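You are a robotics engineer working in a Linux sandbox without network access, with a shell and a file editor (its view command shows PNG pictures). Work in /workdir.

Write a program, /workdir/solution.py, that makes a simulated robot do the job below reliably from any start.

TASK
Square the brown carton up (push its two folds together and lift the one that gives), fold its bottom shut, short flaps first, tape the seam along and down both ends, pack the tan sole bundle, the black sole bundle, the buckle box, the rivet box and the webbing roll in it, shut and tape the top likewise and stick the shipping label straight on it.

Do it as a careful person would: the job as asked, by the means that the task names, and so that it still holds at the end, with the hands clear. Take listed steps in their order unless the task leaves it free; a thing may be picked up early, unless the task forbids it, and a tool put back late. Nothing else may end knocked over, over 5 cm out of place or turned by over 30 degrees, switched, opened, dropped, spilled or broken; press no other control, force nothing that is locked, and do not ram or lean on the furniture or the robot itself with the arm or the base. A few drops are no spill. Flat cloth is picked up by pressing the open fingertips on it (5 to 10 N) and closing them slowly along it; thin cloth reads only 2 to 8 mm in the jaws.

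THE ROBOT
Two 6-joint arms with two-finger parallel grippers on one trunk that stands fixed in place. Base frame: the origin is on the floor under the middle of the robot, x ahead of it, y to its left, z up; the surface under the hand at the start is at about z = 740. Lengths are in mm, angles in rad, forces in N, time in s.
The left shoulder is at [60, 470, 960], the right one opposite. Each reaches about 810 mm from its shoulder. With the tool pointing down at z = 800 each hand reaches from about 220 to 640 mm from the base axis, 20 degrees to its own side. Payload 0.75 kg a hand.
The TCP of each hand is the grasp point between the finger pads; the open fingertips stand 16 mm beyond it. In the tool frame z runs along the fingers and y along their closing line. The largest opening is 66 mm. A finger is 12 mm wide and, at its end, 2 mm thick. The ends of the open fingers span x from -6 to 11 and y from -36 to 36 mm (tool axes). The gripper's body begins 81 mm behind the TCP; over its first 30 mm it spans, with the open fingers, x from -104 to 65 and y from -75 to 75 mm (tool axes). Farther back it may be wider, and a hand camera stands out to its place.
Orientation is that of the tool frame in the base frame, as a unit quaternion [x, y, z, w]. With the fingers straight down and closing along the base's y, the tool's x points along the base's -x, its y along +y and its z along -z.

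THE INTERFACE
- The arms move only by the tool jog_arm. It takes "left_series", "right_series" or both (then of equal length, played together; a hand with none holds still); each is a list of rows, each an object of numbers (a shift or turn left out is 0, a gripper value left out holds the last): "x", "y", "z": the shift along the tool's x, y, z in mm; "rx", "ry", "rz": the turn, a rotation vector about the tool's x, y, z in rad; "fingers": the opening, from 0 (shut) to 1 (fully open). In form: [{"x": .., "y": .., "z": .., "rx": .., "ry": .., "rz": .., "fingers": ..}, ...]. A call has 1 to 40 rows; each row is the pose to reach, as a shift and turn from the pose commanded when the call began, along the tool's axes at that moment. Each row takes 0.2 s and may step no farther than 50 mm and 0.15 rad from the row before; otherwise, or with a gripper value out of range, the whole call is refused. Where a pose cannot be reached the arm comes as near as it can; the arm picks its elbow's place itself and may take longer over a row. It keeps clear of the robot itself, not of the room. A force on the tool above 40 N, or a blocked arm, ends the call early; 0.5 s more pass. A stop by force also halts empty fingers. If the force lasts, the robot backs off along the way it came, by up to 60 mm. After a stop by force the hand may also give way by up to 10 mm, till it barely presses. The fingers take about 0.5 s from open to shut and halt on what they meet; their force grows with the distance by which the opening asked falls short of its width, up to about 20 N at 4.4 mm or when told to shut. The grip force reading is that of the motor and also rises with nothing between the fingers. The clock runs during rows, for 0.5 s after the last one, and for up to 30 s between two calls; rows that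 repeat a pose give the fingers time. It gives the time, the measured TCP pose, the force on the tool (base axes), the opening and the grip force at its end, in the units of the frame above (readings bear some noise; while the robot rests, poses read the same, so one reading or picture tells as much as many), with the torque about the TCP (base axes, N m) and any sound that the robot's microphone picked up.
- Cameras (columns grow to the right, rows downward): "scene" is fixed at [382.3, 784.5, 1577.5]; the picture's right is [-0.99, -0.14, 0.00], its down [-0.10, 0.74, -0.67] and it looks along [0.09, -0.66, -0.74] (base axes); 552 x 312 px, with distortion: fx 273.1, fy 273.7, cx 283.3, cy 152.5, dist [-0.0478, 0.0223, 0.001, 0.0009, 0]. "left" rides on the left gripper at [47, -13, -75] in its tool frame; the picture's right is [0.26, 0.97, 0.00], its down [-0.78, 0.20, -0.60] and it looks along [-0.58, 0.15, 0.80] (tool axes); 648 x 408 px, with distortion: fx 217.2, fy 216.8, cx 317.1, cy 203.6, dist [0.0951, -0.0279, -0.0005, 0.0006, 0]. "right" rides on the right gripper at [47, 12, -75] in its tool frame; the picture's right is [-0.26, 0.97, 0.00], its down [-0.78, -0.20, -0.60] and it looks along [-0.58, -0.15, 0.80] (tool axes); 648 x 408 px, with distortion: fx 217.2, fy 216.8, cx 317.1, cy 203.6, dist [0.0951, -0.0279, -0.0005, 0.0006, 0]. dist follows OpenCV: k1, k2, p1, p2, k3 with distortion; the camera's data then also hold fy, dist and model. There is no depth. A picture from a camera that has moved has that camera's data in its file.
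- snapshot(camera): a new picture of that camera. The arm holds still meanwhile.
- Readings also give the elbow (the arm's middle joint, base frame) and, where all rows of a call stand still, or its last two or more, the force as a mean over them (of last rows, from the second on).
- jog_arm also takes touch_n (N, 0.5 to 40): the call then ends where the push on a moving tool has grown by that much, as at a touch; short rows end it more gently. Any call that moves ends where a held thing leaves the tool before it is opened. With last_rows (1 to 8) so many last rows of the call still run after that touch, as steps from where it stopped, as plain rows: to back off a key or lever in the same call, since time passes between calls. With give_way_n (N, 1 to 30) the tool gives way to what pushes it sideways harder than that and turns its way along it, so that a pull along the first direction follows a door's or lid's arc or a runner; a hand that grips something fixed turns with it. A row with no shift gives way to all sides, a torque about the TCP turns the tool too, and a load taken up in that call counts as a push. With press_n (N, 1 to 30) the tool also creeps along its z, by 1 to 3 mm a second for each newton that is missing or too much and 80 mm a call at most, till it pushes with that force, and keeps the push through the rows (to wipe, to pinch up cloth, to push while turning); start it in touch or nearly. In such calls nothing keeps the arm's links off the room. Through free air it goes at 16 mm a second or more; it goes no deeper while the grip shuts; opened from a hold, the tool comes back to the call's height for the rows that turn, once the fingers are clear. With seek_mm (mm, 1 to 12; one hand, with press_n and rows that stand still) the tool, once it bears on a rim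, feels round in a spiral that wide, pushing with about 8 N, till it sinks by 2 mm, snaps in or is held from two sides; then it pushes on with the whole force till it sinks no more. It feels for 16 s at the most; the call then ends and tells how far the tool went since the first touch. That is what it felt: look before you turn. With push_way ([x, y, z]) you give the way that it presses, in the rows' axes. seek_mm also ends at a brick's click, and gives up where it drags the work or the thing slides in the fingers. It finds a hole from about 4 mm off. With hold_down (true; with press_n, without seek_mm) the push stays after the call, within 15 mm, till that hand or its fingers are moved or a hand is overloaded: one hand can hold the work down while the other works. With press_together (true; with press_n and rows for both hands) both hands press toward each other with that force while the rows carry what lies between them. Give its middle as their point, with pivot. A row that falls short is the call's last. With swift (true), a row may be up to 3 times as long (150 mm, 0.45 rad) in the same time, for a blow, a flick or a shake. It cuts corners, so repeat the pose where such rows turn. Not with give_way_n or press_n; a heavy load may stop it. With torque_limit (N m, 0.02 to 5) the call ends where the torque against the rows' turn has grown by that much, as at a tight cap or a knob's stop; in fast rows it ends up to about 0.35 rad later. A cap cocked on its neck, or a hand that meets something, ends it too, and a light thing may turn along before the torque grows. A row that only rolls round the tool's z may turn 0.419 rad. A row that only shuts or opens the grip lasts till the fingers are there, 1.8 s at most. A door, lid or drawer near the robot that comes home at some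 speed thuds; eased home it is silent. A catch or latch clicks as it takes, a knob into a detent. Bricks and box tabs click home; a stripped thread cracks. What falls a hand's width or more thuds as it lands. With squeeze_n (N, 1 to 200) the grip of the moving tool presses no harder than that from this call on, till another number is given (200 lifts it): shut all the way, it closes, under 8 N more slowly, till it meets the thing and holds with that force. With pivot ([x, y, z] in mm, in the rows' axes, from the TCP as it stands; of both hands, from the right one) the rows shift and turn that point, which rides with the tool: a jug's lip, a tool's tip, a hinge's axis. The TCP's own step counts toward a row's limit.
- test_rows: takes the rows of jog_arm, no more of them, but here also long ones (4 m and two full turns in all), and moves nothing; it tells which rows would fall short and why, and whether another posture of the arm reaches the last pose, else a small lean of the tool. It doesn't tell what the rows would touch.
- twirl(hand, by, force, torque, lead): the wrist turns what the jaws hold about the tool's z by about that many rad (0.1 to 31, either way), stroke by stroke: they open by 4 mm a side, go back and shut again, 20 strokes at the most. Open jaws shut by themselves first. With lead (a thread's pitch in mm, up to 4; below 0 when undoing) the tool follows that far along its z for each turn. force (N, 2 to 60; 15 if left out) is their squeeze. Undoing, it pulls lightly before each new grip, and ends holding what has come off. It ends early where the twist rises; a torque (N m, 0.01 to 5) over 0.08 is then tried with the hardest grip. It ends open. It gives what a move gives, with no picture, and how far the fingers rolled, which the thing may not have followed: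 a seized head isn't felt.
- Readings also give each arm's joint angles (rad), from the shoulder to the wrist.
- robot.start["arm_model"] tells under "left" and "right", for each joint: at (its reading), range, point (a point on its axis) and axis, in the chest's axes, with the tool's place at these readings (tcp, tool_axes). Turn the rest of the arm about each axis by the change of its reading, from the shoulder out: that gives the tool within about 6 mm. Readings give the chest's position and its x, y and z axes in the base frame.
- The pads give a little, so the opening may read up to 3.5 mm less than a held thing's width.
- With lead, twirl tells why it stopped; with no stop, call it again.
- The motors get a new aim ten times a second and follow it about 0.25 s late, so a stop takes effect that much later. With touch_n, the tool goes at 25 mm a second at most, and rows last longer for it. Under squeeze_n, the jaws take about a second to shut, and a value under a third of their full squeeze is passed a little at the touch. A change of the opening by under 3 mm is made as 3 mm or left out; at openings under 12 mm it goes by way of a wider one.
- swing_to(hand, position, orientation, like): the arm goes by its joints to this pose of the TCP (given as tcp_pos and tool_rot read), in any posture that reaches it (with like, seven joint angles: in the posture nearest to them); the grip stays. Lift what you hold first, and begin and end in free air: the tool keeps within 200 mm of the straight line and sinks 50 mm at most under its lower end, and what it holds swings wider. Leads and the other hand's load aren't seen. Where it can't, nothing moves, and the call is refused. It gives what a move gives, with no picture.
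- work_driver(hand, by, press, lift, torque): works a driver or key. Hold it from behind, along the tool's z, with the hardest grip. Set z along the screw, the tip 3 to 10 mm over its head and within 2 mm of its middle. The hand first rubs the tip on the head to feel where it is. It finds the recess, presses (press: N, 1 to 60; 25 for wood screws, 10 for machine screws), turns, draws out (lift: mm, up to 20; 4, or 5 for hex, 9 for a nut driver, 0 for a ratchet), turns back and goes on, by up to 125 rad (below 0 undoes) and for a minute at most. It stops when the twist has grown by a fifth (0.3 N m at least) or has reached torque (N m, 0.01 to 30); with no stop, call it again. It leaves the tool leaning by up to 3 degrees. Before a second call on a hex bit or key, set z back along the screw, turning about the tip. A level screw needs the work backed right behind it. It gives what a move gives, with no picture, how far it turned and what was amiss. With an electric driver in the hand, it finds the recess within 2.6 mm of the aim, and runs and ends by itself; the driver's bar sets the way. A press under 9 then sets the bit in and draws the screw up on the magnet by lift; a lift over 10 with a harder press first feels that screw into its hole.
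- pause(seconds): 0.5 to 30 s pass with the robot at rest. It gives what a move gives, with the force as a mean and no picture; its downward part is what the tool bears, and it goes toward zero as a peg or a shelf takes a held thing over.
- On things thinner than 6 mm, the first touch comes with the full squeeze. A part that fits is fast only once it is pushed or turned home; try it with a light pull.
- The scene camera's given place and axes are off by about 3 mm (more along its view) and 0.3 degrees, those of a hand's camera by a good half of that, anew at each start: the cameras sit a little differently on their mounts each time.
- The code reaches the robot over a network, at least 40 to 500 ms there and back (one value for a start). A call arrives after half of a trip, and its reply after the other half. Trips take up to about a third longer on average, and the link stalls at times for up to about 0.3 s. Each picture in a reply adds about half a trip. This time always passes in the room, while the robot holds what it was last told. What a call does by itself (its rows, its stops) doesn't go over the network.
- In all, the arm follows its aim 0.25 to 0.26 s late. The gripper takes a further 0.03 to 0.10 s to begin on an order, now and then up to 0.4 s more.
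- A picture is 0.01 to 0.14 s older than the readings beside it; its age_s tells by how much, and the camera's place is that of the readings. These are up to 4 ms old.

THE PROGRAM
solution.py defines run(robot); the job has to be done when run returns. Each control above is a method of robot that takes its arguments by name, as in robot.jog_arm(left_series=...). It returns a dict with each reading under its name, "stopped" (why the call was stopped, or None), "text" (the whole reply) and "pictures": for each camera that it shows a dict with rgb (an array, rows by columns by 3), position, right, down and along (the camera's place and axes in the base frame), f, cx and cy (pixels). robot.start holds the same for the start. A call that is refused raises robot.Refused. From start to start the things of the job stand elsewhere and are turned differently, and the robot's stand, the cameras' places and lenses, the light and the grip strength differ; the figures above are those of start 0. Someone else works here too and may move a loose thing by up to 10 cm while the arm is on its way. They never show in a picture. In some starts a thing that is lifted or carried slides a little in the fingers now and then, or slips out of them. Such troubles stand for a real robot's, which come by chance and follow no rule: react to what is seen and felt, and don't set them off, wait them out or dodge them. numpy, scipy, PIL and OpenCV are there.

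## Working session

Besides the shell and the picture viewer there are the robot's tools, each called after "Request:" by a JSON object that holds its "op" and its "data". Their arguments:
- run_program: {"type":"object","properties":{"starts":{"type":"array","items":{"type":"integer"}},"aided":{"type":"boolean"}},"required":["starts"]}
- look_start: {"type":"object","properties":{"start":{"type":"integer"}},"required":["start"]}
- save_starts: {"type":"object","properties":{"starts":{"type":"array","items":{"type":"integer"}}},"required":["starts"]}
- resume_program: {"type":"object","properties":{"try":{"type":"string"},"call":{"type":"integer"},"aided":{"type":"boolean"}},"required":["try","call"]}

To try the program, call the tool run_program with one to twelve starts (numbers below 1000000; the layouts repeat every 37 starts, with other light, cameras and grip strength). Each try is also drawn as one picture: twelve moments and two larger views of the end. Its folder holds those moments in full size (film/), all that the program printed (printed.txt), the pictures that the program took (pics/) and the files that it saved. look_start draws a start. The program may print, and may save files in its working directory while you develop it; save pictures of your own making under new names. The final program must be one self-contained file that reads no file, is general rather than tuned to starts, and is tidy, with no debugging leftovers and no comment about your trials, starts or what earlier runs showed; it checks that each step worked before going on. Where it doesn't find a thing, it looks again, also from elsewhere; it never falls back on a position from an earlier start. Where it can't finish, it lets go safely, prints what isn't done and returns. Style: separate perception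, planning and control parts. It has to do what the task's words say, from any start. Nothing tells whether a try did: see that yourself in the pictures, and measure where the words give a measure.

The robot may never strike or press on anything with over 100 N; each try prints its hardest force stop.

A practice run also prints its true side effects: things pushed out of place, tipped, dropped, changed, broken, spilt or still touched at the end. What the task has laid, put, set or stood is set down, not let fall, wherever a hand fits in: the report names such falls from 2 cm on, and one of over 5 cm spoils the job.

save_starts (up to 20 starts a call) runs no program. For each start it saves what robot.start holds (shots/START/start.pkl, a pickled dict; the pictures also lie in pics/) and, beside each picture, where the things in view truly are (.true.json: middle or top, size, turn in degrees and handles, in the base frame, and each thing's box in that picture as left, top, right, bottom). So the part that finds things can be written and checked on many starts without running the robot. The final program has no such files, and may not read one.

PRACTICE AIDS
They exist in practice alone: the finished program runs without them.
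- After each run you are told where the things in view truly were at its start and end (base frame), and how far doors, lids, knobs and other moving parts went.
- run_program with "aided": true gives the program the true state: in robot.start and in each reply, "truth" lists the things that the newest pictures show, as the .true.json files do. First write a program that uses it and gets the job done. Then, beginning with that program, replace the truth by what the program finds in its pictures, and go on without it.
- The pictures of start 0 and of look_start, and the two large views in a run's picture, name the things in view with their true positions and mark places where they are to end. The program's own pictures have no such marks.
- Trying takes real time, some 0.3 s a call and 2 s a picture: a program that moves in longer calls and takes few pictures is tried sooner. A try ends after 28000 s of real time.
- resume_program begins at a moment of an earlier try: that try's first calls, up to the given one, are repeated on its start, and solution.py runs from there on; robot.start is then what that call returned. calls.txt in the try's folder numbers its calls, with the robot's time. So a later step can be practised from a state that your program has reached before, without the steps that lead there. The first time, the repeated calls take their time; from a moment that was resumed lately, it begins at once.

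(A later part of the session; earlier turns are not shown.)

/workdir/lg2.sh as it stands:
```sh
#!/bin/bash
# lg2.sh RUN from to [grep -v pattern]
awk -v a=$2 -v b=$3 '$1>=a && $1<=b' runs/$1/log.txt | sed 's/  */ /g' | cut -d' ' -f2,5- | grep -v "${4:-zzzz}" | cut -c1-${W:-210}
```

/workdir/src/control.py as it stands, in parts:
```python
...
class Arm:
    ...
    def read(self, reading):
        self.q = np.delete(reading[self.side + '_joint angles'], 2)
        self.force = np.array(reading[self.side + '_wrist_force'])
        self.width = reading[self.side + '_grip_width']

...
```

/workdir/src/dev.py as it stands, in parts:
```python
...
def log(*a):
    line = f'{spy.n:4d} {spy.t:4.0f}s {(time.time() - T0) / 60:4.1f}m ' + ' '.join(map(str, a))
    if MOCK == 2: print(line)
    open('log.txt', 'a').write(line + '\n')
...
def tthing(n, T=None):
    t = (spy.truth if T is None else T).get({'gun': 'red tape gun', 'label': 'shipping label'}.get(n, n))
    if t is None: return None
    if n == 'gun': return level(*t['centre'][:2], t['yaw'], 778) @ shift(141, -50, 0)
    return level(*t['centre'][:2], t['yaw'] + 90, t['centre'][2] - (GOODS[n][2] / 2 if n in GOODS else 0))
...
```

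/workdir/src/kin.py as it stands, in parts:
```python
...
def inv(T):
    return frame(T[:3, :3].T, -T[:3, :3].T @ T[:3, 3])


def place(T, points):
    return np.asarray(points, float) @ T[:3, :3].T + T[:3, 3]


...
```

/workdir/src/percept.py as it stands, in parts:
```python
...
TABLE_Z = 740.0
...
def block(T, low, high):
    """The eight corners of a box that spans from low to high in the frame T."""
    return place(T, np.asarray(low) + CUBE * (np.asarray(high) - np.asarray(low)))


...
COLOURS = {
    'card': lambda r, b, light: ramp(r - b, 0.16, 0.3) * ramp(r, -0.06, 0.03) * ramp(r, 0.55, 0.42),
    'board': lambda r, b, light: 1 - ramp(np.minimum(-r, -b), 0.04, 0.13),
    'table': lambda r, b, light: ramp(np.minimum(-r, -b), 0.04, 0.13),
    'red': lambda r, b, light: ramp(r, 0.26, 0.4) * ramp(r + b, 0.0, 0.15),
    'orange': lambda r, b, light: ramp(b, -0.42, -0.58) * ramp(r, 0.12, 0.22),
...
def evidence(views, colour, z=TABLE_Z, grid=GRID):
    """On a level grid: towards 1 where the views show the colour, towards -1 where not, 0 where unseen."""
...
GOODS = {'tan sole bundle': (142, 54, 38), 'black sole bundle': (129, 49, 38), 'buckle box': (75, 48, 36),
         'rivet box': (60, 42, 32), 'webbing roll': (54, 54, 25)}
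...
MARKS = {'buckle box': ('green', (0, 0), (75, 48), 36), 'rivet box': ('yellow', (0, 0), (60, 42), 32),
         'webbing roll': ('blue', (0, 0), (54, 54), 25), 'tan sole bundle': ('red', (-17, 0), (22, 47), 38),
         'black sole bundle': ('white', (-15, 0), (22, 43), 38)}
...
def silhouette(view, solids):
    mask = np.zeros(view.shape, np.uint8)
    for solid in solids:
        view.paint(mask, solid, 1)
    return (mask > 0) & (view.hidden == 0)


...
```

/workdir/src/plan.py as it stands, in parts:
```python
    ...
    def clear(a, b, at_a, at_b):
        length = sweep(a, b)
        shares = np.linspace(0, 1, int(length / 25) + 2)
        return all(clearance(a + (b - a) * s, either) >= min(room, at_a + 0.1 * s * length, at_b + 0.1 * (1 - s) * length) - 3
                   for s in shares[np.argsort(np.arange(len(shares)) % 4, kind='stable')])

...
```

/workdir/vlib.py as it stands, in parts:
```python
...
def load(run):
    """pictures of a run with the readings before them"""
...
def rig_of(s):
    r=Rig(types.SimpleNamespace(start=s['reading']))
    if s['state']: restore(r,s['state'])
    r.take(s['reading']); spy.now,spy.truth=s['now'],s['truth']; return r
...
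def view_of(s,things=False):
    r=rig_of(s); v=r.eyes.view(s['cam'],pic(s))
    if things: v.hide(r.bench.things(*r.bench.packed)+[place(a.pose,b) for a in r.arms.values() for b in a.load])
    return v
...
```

```bash
cd /workdir && cat > t23.py <<'E'
"""t23.py RUN..: colour area of each good inside the open carton, by truth"""
from vlib import *
def area(v,c,name,raw=True):
    colour, _, size, height = MARKS[name]
    if raw: v.maps[colour]=COLOURS[colour](v.r,v.b,v.light).astype(np.float32)
    inside = np.dstack(np.meshgrid(np.arange(-104, 105, 3.0), np.arange(-75, 76, 3.0), 0, indexing='ij'))
    votes = evidence([v], colour, TABLE_Z + 20 + height, place(c.rim, inside)[..., :2]); v.maps.clear()
    return 9*np.sum(votes>0.2)/np.prod(size)
for run in sys.argv[1:]:
    txt=open(f'runs/{run}/log.txt').read().split('\n')
    calls=[(int(l.split()[0]),l.split(' in ')[1].split(' True')[0].split(' False')[0]) for l in txt if '    in ' in l]
    S={s['n']:s for s in load(run)}
    out=[]
    for n,name in calls:
        s=S[n]; v=view_of(s); c=rig_of(s).bench.carton
        def inside(g):
            p=place(inv(c.rim),s['truth'][g]['centre']); return abs(p[0])<110 and abs(p[1])<80
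        out.append(f'{n}:'+' '.join((lambda a,b: f"{g[:2].upper() if g==name else g[:2]}{'+' if inside(g) else '-'}{a:.2f}"+(f'/{b:.2f}' if abs(a-b)>.01 else ''))(area(v,c,g),area(v,c,g,False)) for g in GOODS if g==name or not inside(g) and area(v,c,g,False)>0.01))
    print(run,' | '.join(out))
E
python3 t23.py $(ls runs | grep -E '^08[0-3]_') 2>&1 | cut -c1-260; W=200 ./lg2.sh 083_start129 232 310
```

```text
080_start6 
081_start42 486:TA+0.87 | 509:BL+0.60 | 531:BU+0.36/0.55 ri-0.04/0.36 | 557:RI+0.68/1.51 | 584:WE+0.86
081_start56 
081_start59 414:TA+0.97 | 440:BL+0.67 | 464:BU+0.82/1.10 ri-0.15/0.64 | 487:RI+0.85/1.90 | 511:WE+0.99
081_start62 493:TA+0.89 | 516:BL+0.68 ri-0.00/0.05 | 540:BU+0.36/0.52 ri-0.11/0.60 | 562:RI+0.75/1.85 | 585:WE+0.82
081_start65 
081_start67 556:TA+0.90 | 588:BL+0.68 | 611:BU+0.40/0.69 ri-0.12/0.64 | 638:RI+0.66/1.54 | 665:WE+0.85
082_start102 
082_start104 381:TA+0.89 | 405:BL+0.67 ri-0.00/0.09 | 426:BU+0.41/0.85 ri-0.13/0.75 | 449:RI+0.75/1.72 | 471:WE+0.85
082_start57 415:TA+0.92 | 437:BL+0.67 | 479:BU+0.31/0.82 ri-0.16/0.70 | 503:RI+0.79/1.77 | 526:WE+0.85
082_start79 380:TA+0.89 | 411:BL+0.53 | 432:BU+0.15/0.33 ri-0.15/0.45 | 455:RI+0.77/1.70 | 502:WE+0.86
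082_start93 
082_start96 389:TA+0.89 | 415:BL+0.73 | 438:BU+0.23/0.39 ri-0.19/0.60 | 468:RI+0.83/1.94 | 492:WE+0.85
083_start117 398:TA+0.99 | 430:BL+0.56 | 457:BU+0.35/0.81 ri-0.07/0.58 | 485:RI-0.00 | 487:RI-0.04/0.29 | 508:ri-0.07/0.44 WE+0.85
083_start118 383:TA+0.93 | 410:BL+0.72 | 431:BU+0.32/0.42 ri-0.20/0.64 | 456:RI+0.84/1.68 | 480:WE+0.88
083_start120 
083_start125 414:TA+0.97 | 438:BL+0.49 | 461:BU+0.18/0.34 ri-0.06/0.66 | 487:RI+0.92/1.93 | 512:WE+0.90
083_start129 
083_start130 370:TA+0.97 | 394:BL+0.67 | 424:BU+0.34/0.83 ri-0.13/0.66 | 449:RI+0.76/1.67 | 474:WE+0.85
083_start133 380:TA+0.96 | 403:BL+0.72 | 428:BU+0.34/0.59 ri-0.14/0.65 | 453:RI+0.68/1.66 | 478:WE+0.85
083_start139 362:TA+0.92 ri-0.00/0.03 | 400:BL+0.78 ri-0.01/0.21 | 432:BU+0.38/0.85 ri-0.25/1.26 | 456:RI+0.82/2.06 | 479:WE+0.89
232 SEEN L 422,-11 h51.6 sh90 f50 l85 b50 r85 (0.76) TRUE L 422,-7 h50.6 sh89 f50 l88 b50 r88
232 > pick_up left gun
235 refine gun [4, -3, 0, 0] from [5, -2, 0, 1]
237 refine gun [4, -4, 0, 0] from [4, -3, 0, 0]
237 turn 20
242 grip l tip[528 341 765] lag[ 2 1 -1] F[-4 1 2] w22
243 INHAND gun [ 4. -4. -5.] tilt 85 w 21.8
244 done L 422,-7 h50.6 sh89 f50 l88 b50 r88
246 gun None TRUE -0 6
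248 gun None TRUE -0 6
248 TROUBLE the gun has twisted in the fingers ['tape_seam', 'check_gun']
248 > recover
250 grip r tip[ 385 52 1104] lag[-2 1 1] F[-2 -1 0] w66
252 held L 422,-7 h50.7 sh89 f50 l88 b50 r88 l tip[ 405 268 1072] lag[0 1 0] F[ 2 -1 -4] w22 r tip[ 398 5 1111] lag[ 1 1 -5] F[5 4 1] w66
252 > put_back left
254 INHAND gun [-2. -4. -4.] tilt 9 w 21.8
258 grip l tip[528 341 766] lag[2 1 0] F[ 3 -1 -2] w46
259 done L 422,-7 h50.7 sh89 f50 l88 b50 r88
259 done L 422,-7 h50.7 sh89 f50 l88 b50 r88
265 SEEN L 422,-12 h51.8 sh90 f50 l85 b50 r85 (0.76) TRUE L 422,-7 h50.6 sh89 f50 l88 b50 r88
265 > pick_up left gun
268 refine gun [3, -4, 0, 0] from [3, -7, 0, 0]
270 refine gun [4, -5, 0, 0] from [3, -4, 0, 0]
270 turn 20
277 grip l tip[528 341 766] lag[1 0 0] F[-5 0 5] w22
278 INHAND gun [ 3. -4. -4.] tilt 84 w 21.8
279 done L 422,-7 h50.6 sh89 f50 l88 b50 r88
281 gun [2. 0. 8.] TRUE -0 6
287 share right 0.97 
287 share scene 0.89 L 422,-7 h50.7 sh89 f50 l88 b50 r88
295 roller [-126. -1. -44.] lean 0 lag[-1. -1. -1.] F[-7. -7. -3.] w21.8 TRUE [-127. -6. -39.] lean -0 L 424,-10 h50.3 sh89 f90 l90 b90 r90
296 !! heard: rip
296 roller [-114. -4. -42.] lean -1 lag[11. -4. 1.] F[-12. -7. -3.] w22.2 TRUE [-125. -9. -39.] lean 2 L 424,-10 h50.3 sh89 f90 l90 b90 r90
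297 !! heard: rip
297 roller [-112. -7. -13.] lean -1 lag[13. -7. 7.] F[-2. 6. -8.] w22.2 TRUE [-124. -10. -11.] lean 2 L 424,-10 h50.3 sh89 f90 l90 b90 r90
298 !! the right forearm leant on something, up to 5 N / heard: rip
298 roller [-104. -6. 9.] lean -1 lag[21. -6. 7.] F[ 4. 11. -11.] w22.2 TRUE [-118. -10. 10.] lean 2 L 425,-10 h50.3 sh89 f90 l90 b90 r90
299 !! the right forearm leant on something, up to 5 N
299 roller [-104. -3. 17.] lean 3 lag[ 8. -3. -1.] F[-7. -8. -2.] w21.8 TRUE [-109. -5. 20.] lean 3 L 425,-11 h50.5 sh89 f90 l90 b90 r90
300 roller [-96. -2. 19.] lean 5 lag[-0. -2. 0.] F[-5. -9. -1.] w21.8 TRUE [-99. -3. 23.] lean 5 L 425,-11 h50.5 sh89 f90 l90 b90 r90
301 roller [-97. 1. 12.] lean 5 lag[-1. 1. -3.] F[-3. -5. 1.] w21.8 TRUE [-101. -2. 15.] lean 5 L 425,-11 h50.5 sh89 f90 l90 b90 r90
302 !! heard: rip
302 roller [-79. 4. 13.] lean 6 lag[-9. 4. -2.] F[-2. -3. 2.] w21.8 TRUE [-84. 2. 15.] lean 6 L 425,-11 h50.5 sh89 f90 l90 b90 r90
303 TROUBLE the right arm cannot reach [554. -50. 963.] ['tape_seam', 'run', 'along', 'lift_off', 'go', 'move', 'play', 'postures']
303 > recover
305 grip r tip[449 31 930] lag[-4 3 -4] F[ 1 2 -2] w66
307 held L 424,-10 h50.3 sh89 f90 l90 b90 r90 l tip[ 370 -99 1119] lag[-11 -8 7] F[ 0 -7 -3] w22 r tip[447 2 960] lag[ -9 8 -11] F[ 6 11 -2] w66
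307 > put_back left
308 INHAND gun [-4. -1. 9.] tilt 106 w 21.8
308 !! heard: snap
```

```bash
cd /workdir && cat > t24.py <<'E'
from vlib import *
for run,calls in (('083_start139',(432,456)),('083_start117',(457,487)),('082_start79',(432,455)),('083_start125',(461,487)),('081_start62',(540,562))):
    S={s['n']:s for s in load(run)}
    for n,name in zip(calls,('buckle box','rivet box')):
        s=S[n]; v=view_of(s); c=rig_of(s).bench.carton
        inside=silhouette(v,[block(c.rim,(-104,-75,-60),(104,75,-40))])
        out=[]
        for g in ('buckle box','rivet box'):
            T=tthing(g,s['truth']); L,W,H=GOODS[g]
            top=silhouette(v,[block(T,(-L/2+3,-W/2+3,H-1),(L/2-3,W/2-3,H))])
            if g==name and top.sum(): 
                k=top&((v.b<-0.25) if g[0]=='r' else (v.r<-0.15)); out.append(f'{g[:2]} n{k.sum()}/{top.sum()} '+' '.join(f'{a}'+str(np.percentile(getattr(v,a)[k],(10,50,90)).round(2)) for a in('r','b','light')))
        y=(COLOURS['yellow'](v.r,v.b,v.light)>.5)&inside
        if name[0]=='b' and y.sum(): out.append(f'false n{y.sum()} '+' '.join(f'{a}'+str(np.percentile(getattr(v,a)[y],(10,50,90)).round(2)) for a in('r','b','light')))
        np.set_printoptions(precision=2); print(run,n,*out)
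E
sed -i 's/^from vlib import \*/from vlib import *\nnp.set_printoptions(precision=2)/' t24.py; python3 t24.py
```

```text
083_start139 432 bu n2293/4352 r[-0.48 -0.46 -0.31] b[-0.34 -0.33 -0.24] light[5.02 5.08 5.14] false n1003 r[0.03 0.16 0.2 ] b[-0.61 -0.53 -0.49] light[2.98 3.37 3.64]
083_start139 456 ri n1658/3330 r[0.06 0.1  0.12] b[-0.71 -0.68 -0.43] light[4.86 4.95 5.37]
083_start117 457 bu n2428/4737 r[-0.47 -0.45 -0.34] b[-0.34 -0.32 -0.26] light[4.88 4.93 5.02] false n334 r[-0.07  0.15  0.21] b[-0.62 -0.53 -0.48] light[2.96 3.21 3.49]
083_start117 487 ri n188/338 r[0.02 0.05 0.06] b[-0.79 -0.69 -0.37] light[5.29 5.46 5.49]
082_start79 432 bu n2760/5302 r[-0.42 -0.4  -0.29] b[-0.32 -0.31 -0.23] light[4.75 4.85 5.02] false n701 r[0.   0.11 0.21] b[-0.6  -0.54 -0.5 ] light[2.78 3.16 3.52]
082_start79 455 ri n1274/2597 r[0.06 0.11 0.11] b[-0.65 -0.63 -0.42] light[4.71 4.86 5.25]
083_start125 461 bu n2564/5346 r[-0.42 -0.4  -0.29] b[-0.3  -0.28 -0.23] light[4.8  5.   5.03] false n440 r[-0.02  0.1   0.19] b[-0.56 -0.5  -0.48] light[2.95 3.31 3.65]
083_start125 487 ri n1772/3095 r[0.08 0.12 0.15] b[-0.91 -0.87 -0.56] light[4.52 5.1  5.16]
081_start62 540 bu n2278/4466 r[-0.45 -0.43 -0.3 ] b[-0.32 -0.31 -0.23] light[4.94 5.05 5.12] false n460 r[-0.12  0.09  0.2 ] b[-0.63 -0.53 -0.48] light[2.95 3.26 3.65]
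081_start62 562 ri n1119/2299 r[0.06 0.09 0.11] b[-0.72 -0.68 -0.44] light[4.8  5.02 5.27]
```

```bash
cd /workdir && cat src/plan.py | sed -n 1,330p
```

```text
# ======================================================================
# Planning: clearances and hand poses
# ======================================================================

def skin(solid, spacing):
    """Points on the edges and diagonals of a convex solid."""
    pairs = [(a, b) for a in range(len(solid)) for b in range(a)]
    return np.concatenate([np.linspace(solid[a], solid[b], int(np.linalg.norm(solid[a] - solid[b]) / spacing) + 2)
                           for a, b in pairs])


FINGER_SKIN = thinned(skin(finger_solids(np.eye(4), 0)[0], 4.0), 5.0)
BODY_SKIN = thinned(np.concatenate([skin(solid, 9.0) for solid in hand_solids(np.eye(4), 0)[2:]]), 10.0)


def hand_points(T, width, tips=0.0):
    """Points all over a hand, leaving out the last `tips` mm of the fingers."""
    finger = FINGER_SKIN[FINGER_SKIN[:, 2] <= TIP - tips] + vec(0, width / 2, 0)
    return place(T, np.concatenate([finger, finger * vec(1, -1, 1), BODY_SKIN]))


def gap(points, boxes, enough=60.0):
    """The least distance from some points to some boxes, up to `enough`; below zero inside."""
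    low, high, least = points.min(axis=0) - enough, points.max(axis=0) + enough, enough
    for box in boxes:
        if np.all(box.max(axis=0) > low) and np.all(box.min(axis=0) < high):
            edges = box[[4, 2, 1]] - box[0]
            size = np.sqrt((edges ** 2).sum(axis=1))
            beyond = np.abs((edges / size[:, None]) @ (points - box.mean(axis=0)).T) - size[:, None] / 2
            least = min(least, (np.sqrt((np.maximum(beyond, 0) ** 2).sum(axis=0)) + np.minimum(beyond.max(axis=0), 0)).min())
    return least


def hand_boxes(T, width):
    """Boxes that enclose a hand."""
    return hand_solids(T, width)[2:] + [block(T, (-12, -width / 2 - 10, -15), (16, width / 2 + 10, TIP)),
                                        block(T, (-16, -width / 2 - 28, -80), (30, width / 2 + 28, -15))]


def ease(side, poses, obstacles, width, tips=0.0, beat=0.0):
    """How comfortably an arm takes these poses in turn: 1 with room to spare, below 0 not at all.

    `obstacles` is a list of boxes, or one such list for each pose.  The search ends once it cannot beat `beat`."""
    least, q = 1.0, None
    for T in poses:
        found = inverse(side, T)
        if not found:
            return -np.inf
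        q = found[0] if q is None else q + wrap(found[0] - q, 2 * np.pi)
        stretch = np.linalg.norm(T[:3, 3] - HAND * T[:3, 2] - shoulder(side))
        least = min(least, (REACH - stretch) / 20, joint_margin(q) / 0.25 - 0.2, q[4] / 0.25 - 0.3)
    for k, T in enumerate(poses):
        if least > beat:
            boxes = obstacles[k] if obstacles and isinstance(obstacles[0], list) else obstacles
            least = min(least, gap(hand_points(T, width, tips), boxes, 12) / 12)
    return least


def best_of(side, options, poses_of, obstacles, width, tips=0.0):
    """The first option whose poses are comfortable, or else the most comfortable one, and its comfort."""
    best, most = None, 0.0
    for option in options:
        comfort = ease(side, poses_of(option), obstacles, width, tips, most)
        if comfort > most:
            best, most = option, comfort
        if most >= 1:
            break
    return best, most


def choose(side, options, poses_of, obstacles, width, tips=0.0, what='do that'):
    best, _ = best_of(side, options, poses_of, obstacles, width, tips)
    expect(best is not None, f'the {side} hand has no room to {what}')
    return best


def choose_hand(options, poses_of, obstacles, width, what):
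    """The hand that is more comfortable with one of its options, and that option."""
    found = {side: best_of(side, options[side], poses_of, obstacles, width) for side in options}
    side = max(found, key=lambda side: found[side][1])
    expect(found[side][0] is not None, f'neither hand has room to {what}')
    return side, found[side][0]


def best_pair(shares, poses_of, obstacles, widths, tips=0.0):
    """An option for each hand such that they also keep clear of each other, and their comfort.

    Each of `shares` gives both hands a list of options; `obstacles` is a list of boxes for each pose."""
    best, most = None, 0.0
    for options, first in ((options, first) for options in shares for first in SIDE):
        one, comfort = best_of(first, options[first], poses_of, obstacles, widths[first], tips)
        if comfort > most:
            both = [boxes + hand_boxes(T, widths[first] + 16) for boxes, T in zip(obstacles, poses_of(one))]
            two, other = best_of(OTHER[first], options[OTHER[first]], poses_of, both, widths[OTHER[first]], tips)
            if min(comfort, other) > most:
                best, most = {first: one, OTHER[first]: two}, min(comfort, other)
        if most >= 0.9:
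            break
    return best, most


def choose_both(shares, poses_of, obstacles, widths, tips=0.0, what='do that'):
    best, _ = best_pair(shares, poses_of, obstacles, widths, tips)
    expect(best is not None, f'the hands have no room to {what}')
    return best


FOREARM_SKIN = thinned(skin(block(np.eye(4), (-32, -48, 0), (32, 48, FOREARM + 30)), 20.0), 25.0)


def home(side):
    """A pose high above the hand's own board, out of the other one's way."""
    return tool((330, 380 * SIDE[side], 1050), (0.1, 0, -1), (-1, 0, 0))


def straight(side, q, T):
    """Joint angles that take the hand straight from q to a pose, or None."""
    start, way = forward(side, q), [q]
    count = int(np.linalg.norm(T[:3, 3] - start[:3, 3]) / 15) + 1
    for k in range(1, count + 1):
        after = nearest_posture(side, between(start, T, k / count), way[-1])
        if after is None or joint_margin(after) < 0.05 or np.abs(after - way[-1]).max() > 0.4:
            return None
        way.append(after)
    return way


# Straight ways out of a tight place: back along the fingers, up, and towards the shoulder.
EXITS = ((0, 0, 0), (0, 45, 0), (45, 0, 0), (0, 100, 0), (100, 0, 0), (50, 100, 0), (0, 70, 70), (0, 170, 0), (0, 170, 90),
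         (0, 20, 110), (0, 260, 60))


def route(side, start, end, shapes, obstacles, resting, room=24.0, swerves=(0,)):
    """Joint angles along a clear way between two postures: a straight way out, and the rest.

    `shapes` are the points that ride with the tool at the start and at the end; a detour leads past the pose `resting`."""
    def clearance(q, shape):
        _, fore, _, hand = chain(side, q)
        return min(gap(place(hand, shape), obstacles, room), gap(place(fore, FOREARM_SKIN), obstacles, room))

    def exits(q, shape):
        T, least = forward(side, q), min(clearance(q, shape), 12) - 3
        inward = unit((shoulder(side) - T[:3, 3]) * (1, 1, 0))
        ways = [straight(side, q, shift(*(place(rz(swerve), inward) * near + vec(0, 0, up))) @ T @ shift(z=-back))
                for back, up, near in EXITS for swerve in (swerves if near else (0,))]
        ways = [(way, clearance(way[-1], either)) for way in ways if way and all(clearance(q, shape) >= least for q in way[::2])]
        return [(way, margin) for way, margin in ways if margin >= least]

    def sweep(a, b):
        return np.abs(a - b) @ vec(450, 450, 400, 150, 220, 90)

    def clear(a, b, at_a, at_b):
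        length = sweep(a, b)
        shares = np.linspace(0, 1, int(length / 25) + 2)
        return all(clearance(a + (b - a) * s, either) >= min(room, at_a + 0.1 * s * length, at_b + 0.1 * (1 - s) * length) - 3
                   for s in shares[np.argsort(np.arange(len(shares)) % 4, kind='stable')])

    def cost(plan):
        out, via, back, at_a, at_b = plan
        stops = [start, out[-1], *via, back[-1], end]
        return sum(map(sweep, stops, stops[1:])) + 25 * (2 * room - at_a - at_b)

    if clearance(end, shapes[1]) < 0:
        raise Trouble(f'the {side} hand has no room at {np.round(forward(side, end)[:3, 3])}')
    either = thinned(np.concatenate(shapes), 12.0)
    vias = [[]] + [inverse(side, T)[:1] for T in (resting, shift(-40, -SIDE[side] * 130, 90) @ resting)]
    outs, backs, tried = exits(start, shapes[0]), exits(end, shapes[1]), {}
    plans = [(out, via, back, at_a, at_b) for out, at_a in outs for back, at_b in backs for via in vias]
    for out, via, back, at_a, at_b in sorted(plans, key=cost):
        stops, margins = [out[-1], *via, back[-1]], [at_a, *[room] * len(via), at_b]
        for leg in zip(stops, stops[1:], margins, margins[1:]):
            key = np.r_[leg[0], leg[1]].tobytes()
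            tried[key] = tried[key] if key in tried else clear(*leg)
            if not tried[key]:
                break
        else:
            across = [q for a, b in zip(stops, stops[1:]) for q in np.linspace(a, b, int(sweep(a, b) / 15) + 2)[1:]]
            return out, out[-1:] + across + back[-2::-1]
    if len(swerves) == 1:
        return route(side, start, end, shapes, obstacles, resting, 16.0, (0, 45, -45, 90, -90))
    raise Trouble(f'the {side} hand finds no clear way to {np.round(forward(side, end)[:3, 3])}')


def leaning(side, x, y, z, tilt, towards, yaw):
    """A pose of the left hand, or its mirror image for the right one; at yaw 0 the camera is on the robot's side."""
    s = SIDE[side]
    return tool((x, s * y, z), (sin(tilt) * cos(towards), s * sin(tilt) * sin(towards), -cos(tilt)), (-cos(yaw), -s * sin(yaw), 0))


def lookout(side, target, distance, elevation, azimuth, obstacles, load=()):
    """A pose whose camera sees a target over the fingers from about that way; the azimuth is mirrored for the right hand."""
    s = SIDE[side]
    sight = inv(tool((47, -13 * s, -75), (-0.32, 0.08 * s, 1), (1, 0, 0), 0))
    options = [tool(target + distance * way, -way, -vec(cos(roll), s * sin(roll), 0), 0) @ sight
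               for up, aside in ((0, 0), (0, 20), (0, -20), (12, 0), (12, 40), (-12, 20), (12, -40), (25, 60), (-25, 60))
               for way in [vec(cos(elevation + up) * cos(azimuth + aside), s * cos(elevation + up) * sin(azimuth + aside),
                               sin(elevation + up))]
               for roll in (0, 45, -45, 90, -90, 135, -135)]
    options = [T for T in options if not load or gap(place(T, np.concatenate([skin(box, 30.0) for box in load])), obstacles) > 25]
    return choose(side, options, lambda T: [T, T @ shift(z=25)], obstacles, 66, what='look from')


DOWN = tool((0, 0, 0), (0, 0, -1), (-1, 0, 0))


def pointings(tilts):
    """Ways to point the fingers down, the more upright ones first, as poses with the fingertips at the origin."""
    return [rz(towards) @ ry(-tilt) @ rz(roll) @ DOWN
            for tilt in tilts for towards in range(0, 360, 30) for roll in range(0, 360, 45)]


def touching(pointing, point, normal, off=0.0, finger=0.0):
    """A pointing, moved so that the fingertip at the tool's y = `finger` stands `off` before a point of a surface.

    The normal points into the surface."""
    corners = place(pointing, [(x, finger + y, TIP) for x in (-6, 11) for y in ((0, 2 * np.sign(finger)) if finger else (-2, 2))])
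    depth = corners @ normal
    leading = np.average(corners, axis=0, weights=np.exp(depth / 2))
    return shift(*(point - leading - normal * (depth.max() - leading @ normal + off))) @ pointing


def pressing(carton, name, angle, pointing, way=1, along=0.0, radius=60.0, off=0.0, width=0.0):
    """A hand that pushes on a flap's outer face (way 1) or inner face (-1), and the direction of that push.

    A shut hand pushes with its fingertips, an open one straddles the flap and pushes with one pad."""
    F, T = carton.crease(name) @ ry(angle), rz(carton.yaw) @ pointing
    normal, point = way * F[:3, 0], place(F, (-way * CARD / 2, along, radius))
    if not width:
        return touching(T, point, normal, off), normal
    sign = way * np.sign(T[:3, 1] @ carton.crease(name)[:3, 0])
    T, facing = touching(T, point, normal, 0, -sign * width / 2), sign * T[:3, 1]
    past_edge = (place(T, (0, -sign * width / 2, TIP)) - point - (FLAP - radius) * F[:3, 2]) @ facing
    return shift(*(-facing * max(past_edge, 0) - normal * off)) @ T, normal


def astride(tilts=(30, 45, 15), rolls=(0, 15, -15, 30, -30)):
    """Pointings that close across the seam and lean along it."""
    return [rx(roll) @ ry(way * tilt) @ tool((0, 0, 0), (0, 0, -1), (camera, 0, 0))
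            for roll in rolls for tilt in tilts for way in (1, -1) for camera in (1, -1)]


DIAGONAL = np.degrees(np.arctan2(WIDTH + 2 * CARD, LENGTH + 2 * CARD))


def straddle(side, shear, tilt, camera, swivel, off=0.0):
    """An open hand with a pad on either side of an upright corner, in a frame whose x runs along the carton's diagonal."""
    corner = (LENGTH / 2 + CARD + WIDTH / 2 * cos(shear), WIDTH / 2 + CARD, 0)
    wall = 2 * (DIAGONAL + swivel)
    return (rz(90 + 90 * SIDE[side] - DIAGONAL) @ shift(*np.negative(corner)) @ rz(DIAGONAL + swivel)
            @ shift(33 * sin(wall) - off - max(11 * camera * sin(tilt), -6 * camera * sin(tilt)), 33 * cos(wall))
            @ ry(tilt) @ tool((0, 0, 0), (1, 0, 0), (0, 0, camera)))


def flipping(carton, stage, option, off=0.0):
    """A hand on its corner while the carton's diagonal has a pose and the carton is rolled about it."""
    (diagonal, roll), (side, way, camera, tilts, swivel) = stage, option
    return diagonal @ rx(way * roll) @ straddle(side, carton.shear, np.interp(roll, (0, 180), tilts), camera, swivel, off)


def plan_flip(bench, carton, goal):
    """The stages of turning the carton over, an option for each hand, and their comfort."""
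    start = carton.rim @ shift(z=-63) @ rz(DIAGONAL)
    end = level(goal.x, goal.y, goal.yaw - DIAGONAL, TABLE_Z + 63 + CARD / 2)
    high = [level(*A[:2, 3], heading(A), 935) for A in (start, end)]
    stages = ([(between(start, high[0], share, 0), 0) for share in (0, 0.5)]
              + [(between(*high, k ** 2 / 36, 0), 30 * k) for k in range(7)]
              + [(between(high[1], end, share, 0), 180) for share in (0.25, 0.5, 1)])
    body = [place(inv(start), plate) for plate in carton.solids()]
    shares = [{side: [(side, way, camera, tilts, swivel) for swivel in (0, -8, 8) for camera in (1, -1)
                      for tilts in ((25, -35), (15, -40), (35, -40), (35, -30))] for side in SIDE} for way in (1, -1)]
    obstacles = [bench.obstacles('carton') + [place(A @ rx(roll), plate) for plate in body] * (roll % 180 == 0)
                 for A, roll in stages]
    return stages, *best_pair(shares, lambda option: [flipping(carton, stage, option, 18) for stage in stages], obstacles,
                              dict.fromkeys(SIDE, 66))


def hook(side, point, tilt, swivel=0.0, lean=0.0, width=66.0):
    """In the carton's frame: the hand whose outer finger lays its pad's edge against the fold on that side."""
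    s = SIDE[side]
    T = rx(-s * lean) @ rz(s * swivel) @ tool((0, 0, 0), (0, -s * sin(tilt), -cos(tilt)), (-1, 0, 0))
    return shift(*point) @ T @ shift(y=-s * width / 2)


def edge_hook(side, flat, turn, along, lean, off=0.0):
    """A hook on one of the flat carton's edges: a fold at turn 0, the flaps' ends at 90."""
    T = ry(lean) @ hook(side, (0, 0, 0), 11)
    lowest = place(T, [(x, SIDE[side] * 33, TIP) for x in (-6, 11)])[:, 2].min()
    half = FLAT_SIZE[turn % 180 == 0] / 2
    height = 7 if turn % 180 == 0 and SIDE[side] * cos(turn) < 0 else 2.5
    return flat.frame @ shift(y=-WIDTH / 2) @ rz(turn) @ shift(along, SIDE[side] * (half + off), height - lowest) @ T


def opening_stage(C, shear, heights, slide, back_off=-1.5):
    """Both hooks for a tube opened to `shear`, slid to the right by `slide` times its shrinking, and the diagonal."""
    y = -slide * WIDTH * (1 - cos(shear))
    swivel, lean = np.interp(shear, (10, 16), (0, -90)), np.interp(shear, (12, 40, 90), (0, 5, 50))
    left = hook('left', (-10, y + LENGTH / 2 + CARD * sin(shear) - 6 * sin(swivel) * cos(lean) + back_off,
                         heights[0] + 4 * sin(lean)), 15, swivel, lean)
    right = hook('right', (-10, y - LENGTH / 2 - WIDTH * cos(shear) - back_off,
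                           heights[1] + WIDTH * (sin(shear) - sin(2)) - np.interp(shear, (20, 70), (0, 10))),
                 np.interp(shear, (20, 70), (15, 25)))
    return C @ left, C @ right, C[:3, :3] @ unit((0, LENGTH + WIDTH * cos(shear), -WIDTH * sin(shear)))


def notch(C, shear, lean):
    """The right hook in the fold that it has lifted; it may lean along that fold to reach further."""
    lean = np.interp(shear, (82, 100), (0, lean))
    return (C @ shift(-10, -LENGTH / 2 - WIDTH * cos(shear), CARD + WIDTH * sin(shear) + 7 * sin(lean)) @ ry(-lean)
            @ hook('right', (0, 0, 0), np.interp(shear, (96, 134), (20, 35))))


def towards_end(carton, name, end):
    """The sign of the way along a flap's crease that leads to the named wall."""
    return np.sign(place(inv(carton.crease(name)), carton.crease(end)[:3, 3])[1])


def flap_grips(carton, name, end, along, radius, tilts):
    """Poses, in a long flap's own frame, that pinch it towards one end and lean that way."""
    way = towards_end(carton, name, end)
    return [tool((0, way * along, radius), (0, -way * sin(tilt), -cos(tilt)), (0, way * camera, 0))
            for tilt in tilts for camera in (1, -1)]


def on_flap(carton, name, grip, angle=None):
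    """The hand's pose for a grip on a flap that stands at an angle, or as it is."""
    return carton.crease(name) @ ry(carton.flaps[name] if angle is None else angle) @ grip
```

```bash
cd /workdir && cat src/plan.py | sed -n 330,570p
```

```text
def wedge(carton, across, tilt, camera, height):
    """An open hand in the gap between the short flaps, closing along the seam."""
    return carton.rim @ shift(0, across, height) @ rx(-tilt) @ tool((0, 0, 0), (0, 0, -1), (0, camera, 0))


LONG_FLAP = {'left': 'back', 'right': 'front'}

# A flap springs back by about 30 degrees.  Let go anywhere else than near its rest, it would shove the carton away.
FOLDS = {'left': ((70.0, 46.0), (46.0, 46.0)), 'right': ((63.0, 36.0), (42.0, 18.0))}


def long_flap_grip(bench, way, side, angle):
    """A grip for carrying the carton along a way with a long flap at an angle, and its comfort.

    With the grip come the angles to which the flap can be rolled in the end and at which it is let go."""
    carton, goal, name = bench.carton, way[-1], LONG_FLAP[side]
    folded = goal.changed(dict.fromkeys(LONG, 37.0)).solids((name, *SHORT))

    def poses(option):
        grip, furthest, letting_go = option
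        return ([on_flap(carton, name, grip) @ shift(z=-55)]
                + [on_flap(carton, name, grip, passed) for passed in np.linspace(carton.flaps[name], angle, 4)]
                + [on_flap(stage, name, grip, angle) for stage in way]
                + [on_flap(goal, name, grip, furthest), on_flap(goal, name, grip, letting_go) @ shift(z=-40)])

    for fold in FOLDS[side]:
        options = [(grip, *fold) for grip in flap_grips(carton, name, side, 76, 46, (55, 50, 45, 60, 40, 35))
                   if gap(hand_points(on_flap(goal, name, grip, fold[0]), 2), folded) > 1]
        option, comfort = best_of(side, options, poses, bench.obstacles('carton'), 30)
        if comfort > 0.15:
            break
    return option, comfort


def plan_long_flaps(bench, way):
    """How to fold the long flaps and carry the carton by them along a way.

    Gives the hand that begins, both grips, the flaps' angles while carrying, and how the other hand holds the short flaps."""
    carton = bench.carton

    def plan(first):
        angles = {'left': max(48, carton.flaps['back']), 'right': 60 if first == 'right' else max(15, carton.flaps['front'])}
        found = {side: long_flap_grip(bench, way, side, angles[side]) for side in SIDE}
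        grips, comfort = {side: found[side][0] for side in SIDE}, min(found[side][1] for side in SIDE)
        if not comfort or carton.flaps[LONG_FLAP[first]] > 25:
            return (first, grips, angles, None), 2 * comfort
        boxes = (bench.obstacles(*SHORT) + carton.changed({LONG_FLAP[first]: 45}).solids(SHORT)
                 + hand_boxes(on_flap(carton, LONG_FLAP[first], grips[first][0], 45), 0))
        wedging, room = best_of(OTHER[first], [(SIDE[first] * across, tilt, camera) for tilt in (0, 7, 14, 21)
                                               for across in (12, 0, 24, -12, -24) for camera in (1, -1)],
                                lambda option: [wedge(carton, *option, height) for height in (-12, 40, 70)], boxes, 56)
        return (first, grips, angles, wedging), min(comfort, room)

    best, comfort = max(map(plan, SIDE), key=lambda found: found[1])
    expect(comfort > 0, 'the hands have no room to fold the long flaps')
    return best


def carried(start, goal, share):
    """The carton part of the way to another place, turning about its middle."""
    x, y, _ = start.middle + share * (goal.middle - start.middle)
    return start.placed(x, y, start.yaw + share * wrap(goal.yaw - start.yaw))


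def sliding_way(bench, goal):
    """Stages of the flat carton on its way to a place, and whether its right end has to be lifted over the things beside it."""
    def room(stage, side):
        outline = skin(block(stage.frame @ shift(y=-WIDTH / 2), (*np.divide(FLAT_SIZE, -2), 0), (*np.divide(FLAT_SIZE, 2), 0)), 15.0)
        return gap(outline, [board_solid(side, bench.boards[side], (-60, 60))])

    def centred(stage):
        asides = (0, 4, -4, 8, -8, 12, -12, 18, -18)
        return max((stage.changed(y=stage.y + aside) for aside in asides), key=lambda there: min(8, *(room(there, side) for side in SIDE)))

    def kept_right(stage):
        return stage if room(stage, 'left') > 8 else kept_right(stage.changed(y=stage.y - 4))

    direct = [carried(bench.carton, goal, share) for share in np.linspace(0, 1, 9)[1:-1]]
    way = list(map(centred, direct))
    lifted = min(room(stage, side) for stage in way for side in SIDE) < -6
    return [bench.carton, *(map(kept_right, direct) if lifted else way), goal], lifted


def free_place(bench, carton, spot, room=8.0):
    """The carton as near to a spot (x, y, yaw) as the table's edge and the other things allow."""
    others = [board_solid(side, T, (-60, 60)) for side, T in bench.boards.items()] + bench.things(*bench.packed)
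    shape = np.concatenate([skin(plate, 25.0) for plate in carton.placed(0, 0, spot[2]).solids()])
    shape = thinned(shape[shape[:, 2] < LABEL_Z], 10.0)
    spots = sorted(patch(spot, 130, 5.0).reshape(-1, 2), key=lambda place: np.hypot(*(place - spot[:2])))
    for least in (room, room - 4, room - 8):
        for x, y in spots:
            if x > bench.edge[0, 3] + (110 if isinstance(carton, Tube) else 66) and gap(shape + (x, y, 0), others) > least:
                return carton.placed(x, y, spot[2])
    raise Trouble('there is no room for the carton on the table')


def hook_room(bench, flat):
    """How much room the things on the boards leave for the hooks at both folds of the flat carton."""
    hooks = opening_stage(flat.frame, flat.shear, (2, 8.5), 0, 0)[:2]
    return min(gap(hand_points(T, 66), bench.things()) for T in hooks)


def opening_place(bench, flat):
    """Where the flat carton is to be shifted next on its way to a place where it can be opened and taken up."""
    if abs(flat.yaw) > 25:
        return free_place(bench, flat, (400, flat.middle[1], np.sign(flat.yaw) * max(12, abs(flat.yaw) - 60)), 2)
    middle = np.mean([T[1, 3] for T in bench.boards.values()])
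    return max((free_place(bench, flat, (455, middle + aside, 0), 2) for aside in range(-45, 20, 8)),
               key=lambda there: min(hook_room(bench, there), 16) - abs(there.middle[1] - flat.middle[1]) / 50)


def folding_place(bench, carton):
    """A place where one of the hands reaches well over the carton's middle."""
    there = free_place(bench, carton, (380, -45, 88))
    return there if there.y < -15 else free_place(bench, carton, (380, 45, 88))


def taping_place(bench, carton):
    """A place where the left hand can take the gun along the whole seam, and has room to take it up beside the carton."""
    y = np.clip(bench.boards['left'][1, 3] - 325, -40, -18)
    return free_place(bench, carton.changed(dict.fromkeys(WALLS, 60.0)), (385, y, 46 + y / 10))


ROLLER = 12.0
GUN_GRIP = tool((-172, 33, -12), (sin(35), 0, -cos(35)), (1, 0, 0))


def lifting_way(bench, name, lying, grip):
    """The hand's way up with a thing.

    Lying flat in the air the gun would twist in the fingers, so it is raised on its nose and then carried upright."""
    if name != 'gun':
        return [shift(z=48) @ lying @ grip]

    upright = level(420, bench.carton.y + 310, 45, 900) @ gun_at(0, 0, 0) @ grip

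    def way(turn, about):
        raised = [lying @ shift(184 * cos(pitch) - 172 - pitch / 2, 33, -29) @ shift(-about) @ rz(turn * min(1, pitch / 21))
                  @ shift(about) @ ry(pitch) @ shift(-12, -33, 29) @ grip for pitch in range(0, 57, 7)]
        return raised + [frame(between(raised[-1], upright, 0.25)[:3, :3], raised[-1][:3, 3] + (-20, 15, 100)), upright]

    gun = place(inv(grip), np.concatenate([skin(box, 15.0) for box in boxes_of('gun', np.eye(4))]))
    others = bench.things('gun') + bench.carton.solids()
    ways = [way(turn, about) for turn in (20, 35, 0, -6, 50) for about in (60, 0, 120, 184)]
    return choose('left', [way for way in ways if min(gap(place(T, gun), others) for T in way[2:]) > 5],
                  lambda way: way[1:], others, 22, what='raise the gun')


def gun_at(along, height, lean):
    """In the rim's frame: the gun with its roller there and its handle leaning forward."""
    return shift(along, 0, height) @ ry(lean) @ frame(np.column_stack([(0, 0, -1), (-1, 0, 0), (0, 1, 0)]), 0)


def gun_reaches(carton):
    """Whether the left arm can take the gun to both ends of the seam."""
    ways = [gun_at(*station) for station in ((-150, -43, 0), (108, 14, 60), (134, 6, 77), (126, -36, 77))]
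    return ease('left', [carton.rim @ T @ GUN_GRIP for T in ways], [], 22) > 0.1


def steadying(carton):
    """Ways for the right hand to lean on the front flap, clear of the seam."""
    return [carton.rim @ tool((-20, -62, 3), (sin(25), sin(35), -cos(42)), (1, 0, 0)) @ rz(turn) for turn in (0, 180, 90, -90)]


GRIP_DEPTH = 13.0

# The soles lie crosswise at the ends and the boxes between them, which leaves room to bend the short flaps well in.
# Along and across the seam, height above the floor, height of letting go, and rolls of the hand to choose from.
SLOTS = {'tan sole bundle': (61, 0, 0, 0, (16, 19, 13)), 'black sole bundle': (-58, 0, 0, 0, (-16, -19, -13, -10)),
         'buckle box': (0, -34, 0, 6, (0,)), 'rivet box': (0, 42, 0, 8, (0,)), 'webbing roll': (0, -20, 36, 1, (0,))}


def slot(carton, name):
    along, across, height, _, _ = SLOTS[name]
    return level(carton.x, carton.y, carton.yaw, TABLE_Z + 2 * CARD) @ level(along, across, -90, height)


def way_in(carton, name, grip, turn, roll, pitch):
    """The hand's way down into the carton with one of the goods, which it holds with `grip` in that thing's frame."""
    (length, width, _), goal = GOODS[name], slot(carton, name)
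    lift = max(SLOTS[name][3], abs(sin(roll)) * width / 2 + abs(sin(pitch)) * length / 2)
    put = shift(z=lift) @ goal @ rx(roll) @ ry(pitch) @ rz(-turn) @ grip
    inward = shift(*(carton.rim[:3, 3] - goal[:3, 3]) * (0.2, 0.2, 0))
    return [inward @ shift(z=140) @ put, inward @ shift(z=55) @ put, shift(z=15) @ put, put]


def attitudes(name):
    """The turns, rolls and pitches with which one of the goods may be set down."""
    length, width, _ = GOODS[name]
    return [(turn, roll, pitch) for pitch in (0, 12, 22)[:3 if length < 100 else 1] for roll in SLOTS[name][4]
            for turn in ((0, 180) if length > width else range(0, 360, 30))]


def packing_grip(bench, name, carton):
    """How to take one of the goods with room both where it lies and in the carton, and the comfort of that.

    The way is told by how the jaws will cant the thing, and by the grip in the thing's frame."""
    def poses(option):
        attitude, cant, grip = option
        take = bench.places[name] @ cant @ grip
        return [take, shift(z=50) @ take, *way_in(carton, name, grip, *attitude)[2::-1]]

    options = [(attitude, shift(z=20 * abs(sin(cant))) @ rx(cant),
                rz(attitude[0]) @ shift(off_middle, 0, GOODS[name][2] - GRIP_DEPTH) @ ry(-lean) @ DOWN)
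               for cant in (0, 9, -9) for off_middle in (0, 10, -10)[:1 if cant else 3] for lean in (0, 7, -7, 15, 22, 29, 36)
               for attitude in attitudes(name)]
    option, comfort = best_of('right', sorted(options, key=lambda option: option[0][2]), poses,
                              bench.obstacles(name, 'carton') + carton.solids(), GOODS[name][1] + 8, 8)
    return option and option[1:], comfort


def packing_place(bench):
    """A place for the carton at which both soles can be taken up beside it and set down in it."""
    splayed = Carton(0, 0, 0, legs=False, flaps={'front': -41, 'back': -41})
    best, most = free_place(bench, splayed, (380, -45, 90)), 0.0
    for x in (380, 355, 335, 315):
        nearest = free_place(bench, splayed, (x, -45, 90))
        for there in (nearest.changed(y=nearest.y + aside) for aside in (0, 10, 20, 30) if most < 0.4):
            comfort = min([packing_grip(bench, name, there)[1] for name in bench.places if 'sole' in name], default=1)
            best, most = max((best, most), (there, comfort), key=lambda found: found[1])
    return best.changed(dict.fromkeys(WALLS, 0.0))


def packing_way(bench, name, grip):
    ways = [way_in(bench.carton, name, grip, *attitude) for attitude in attitudes(name)]
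    return choose('right', ways, lambda way: way[2::-1], bench.obstacles(), GOODS[name][1] + 8, 8, f'put the {name} in')


LABEL_GRIP = shift(13 - LABEL_SIZE[0] / 2) @ rz(-35) @ ry(12) @ tool((0, 0, 0), (1, 0, 0), (0, 1, 0))
LABEL_ACROSS = 41.0


def label_at(carton, along, height, pitch):
    """The hand that holds the label with its gripped end there, in the rim's frame."""
    return carton.rim @ shift(along, LABEL_ACROSS, height) @ ry(pitch) @ shift(LABEL_SIZE[0] / 2) @ LABEL_GRIP
```

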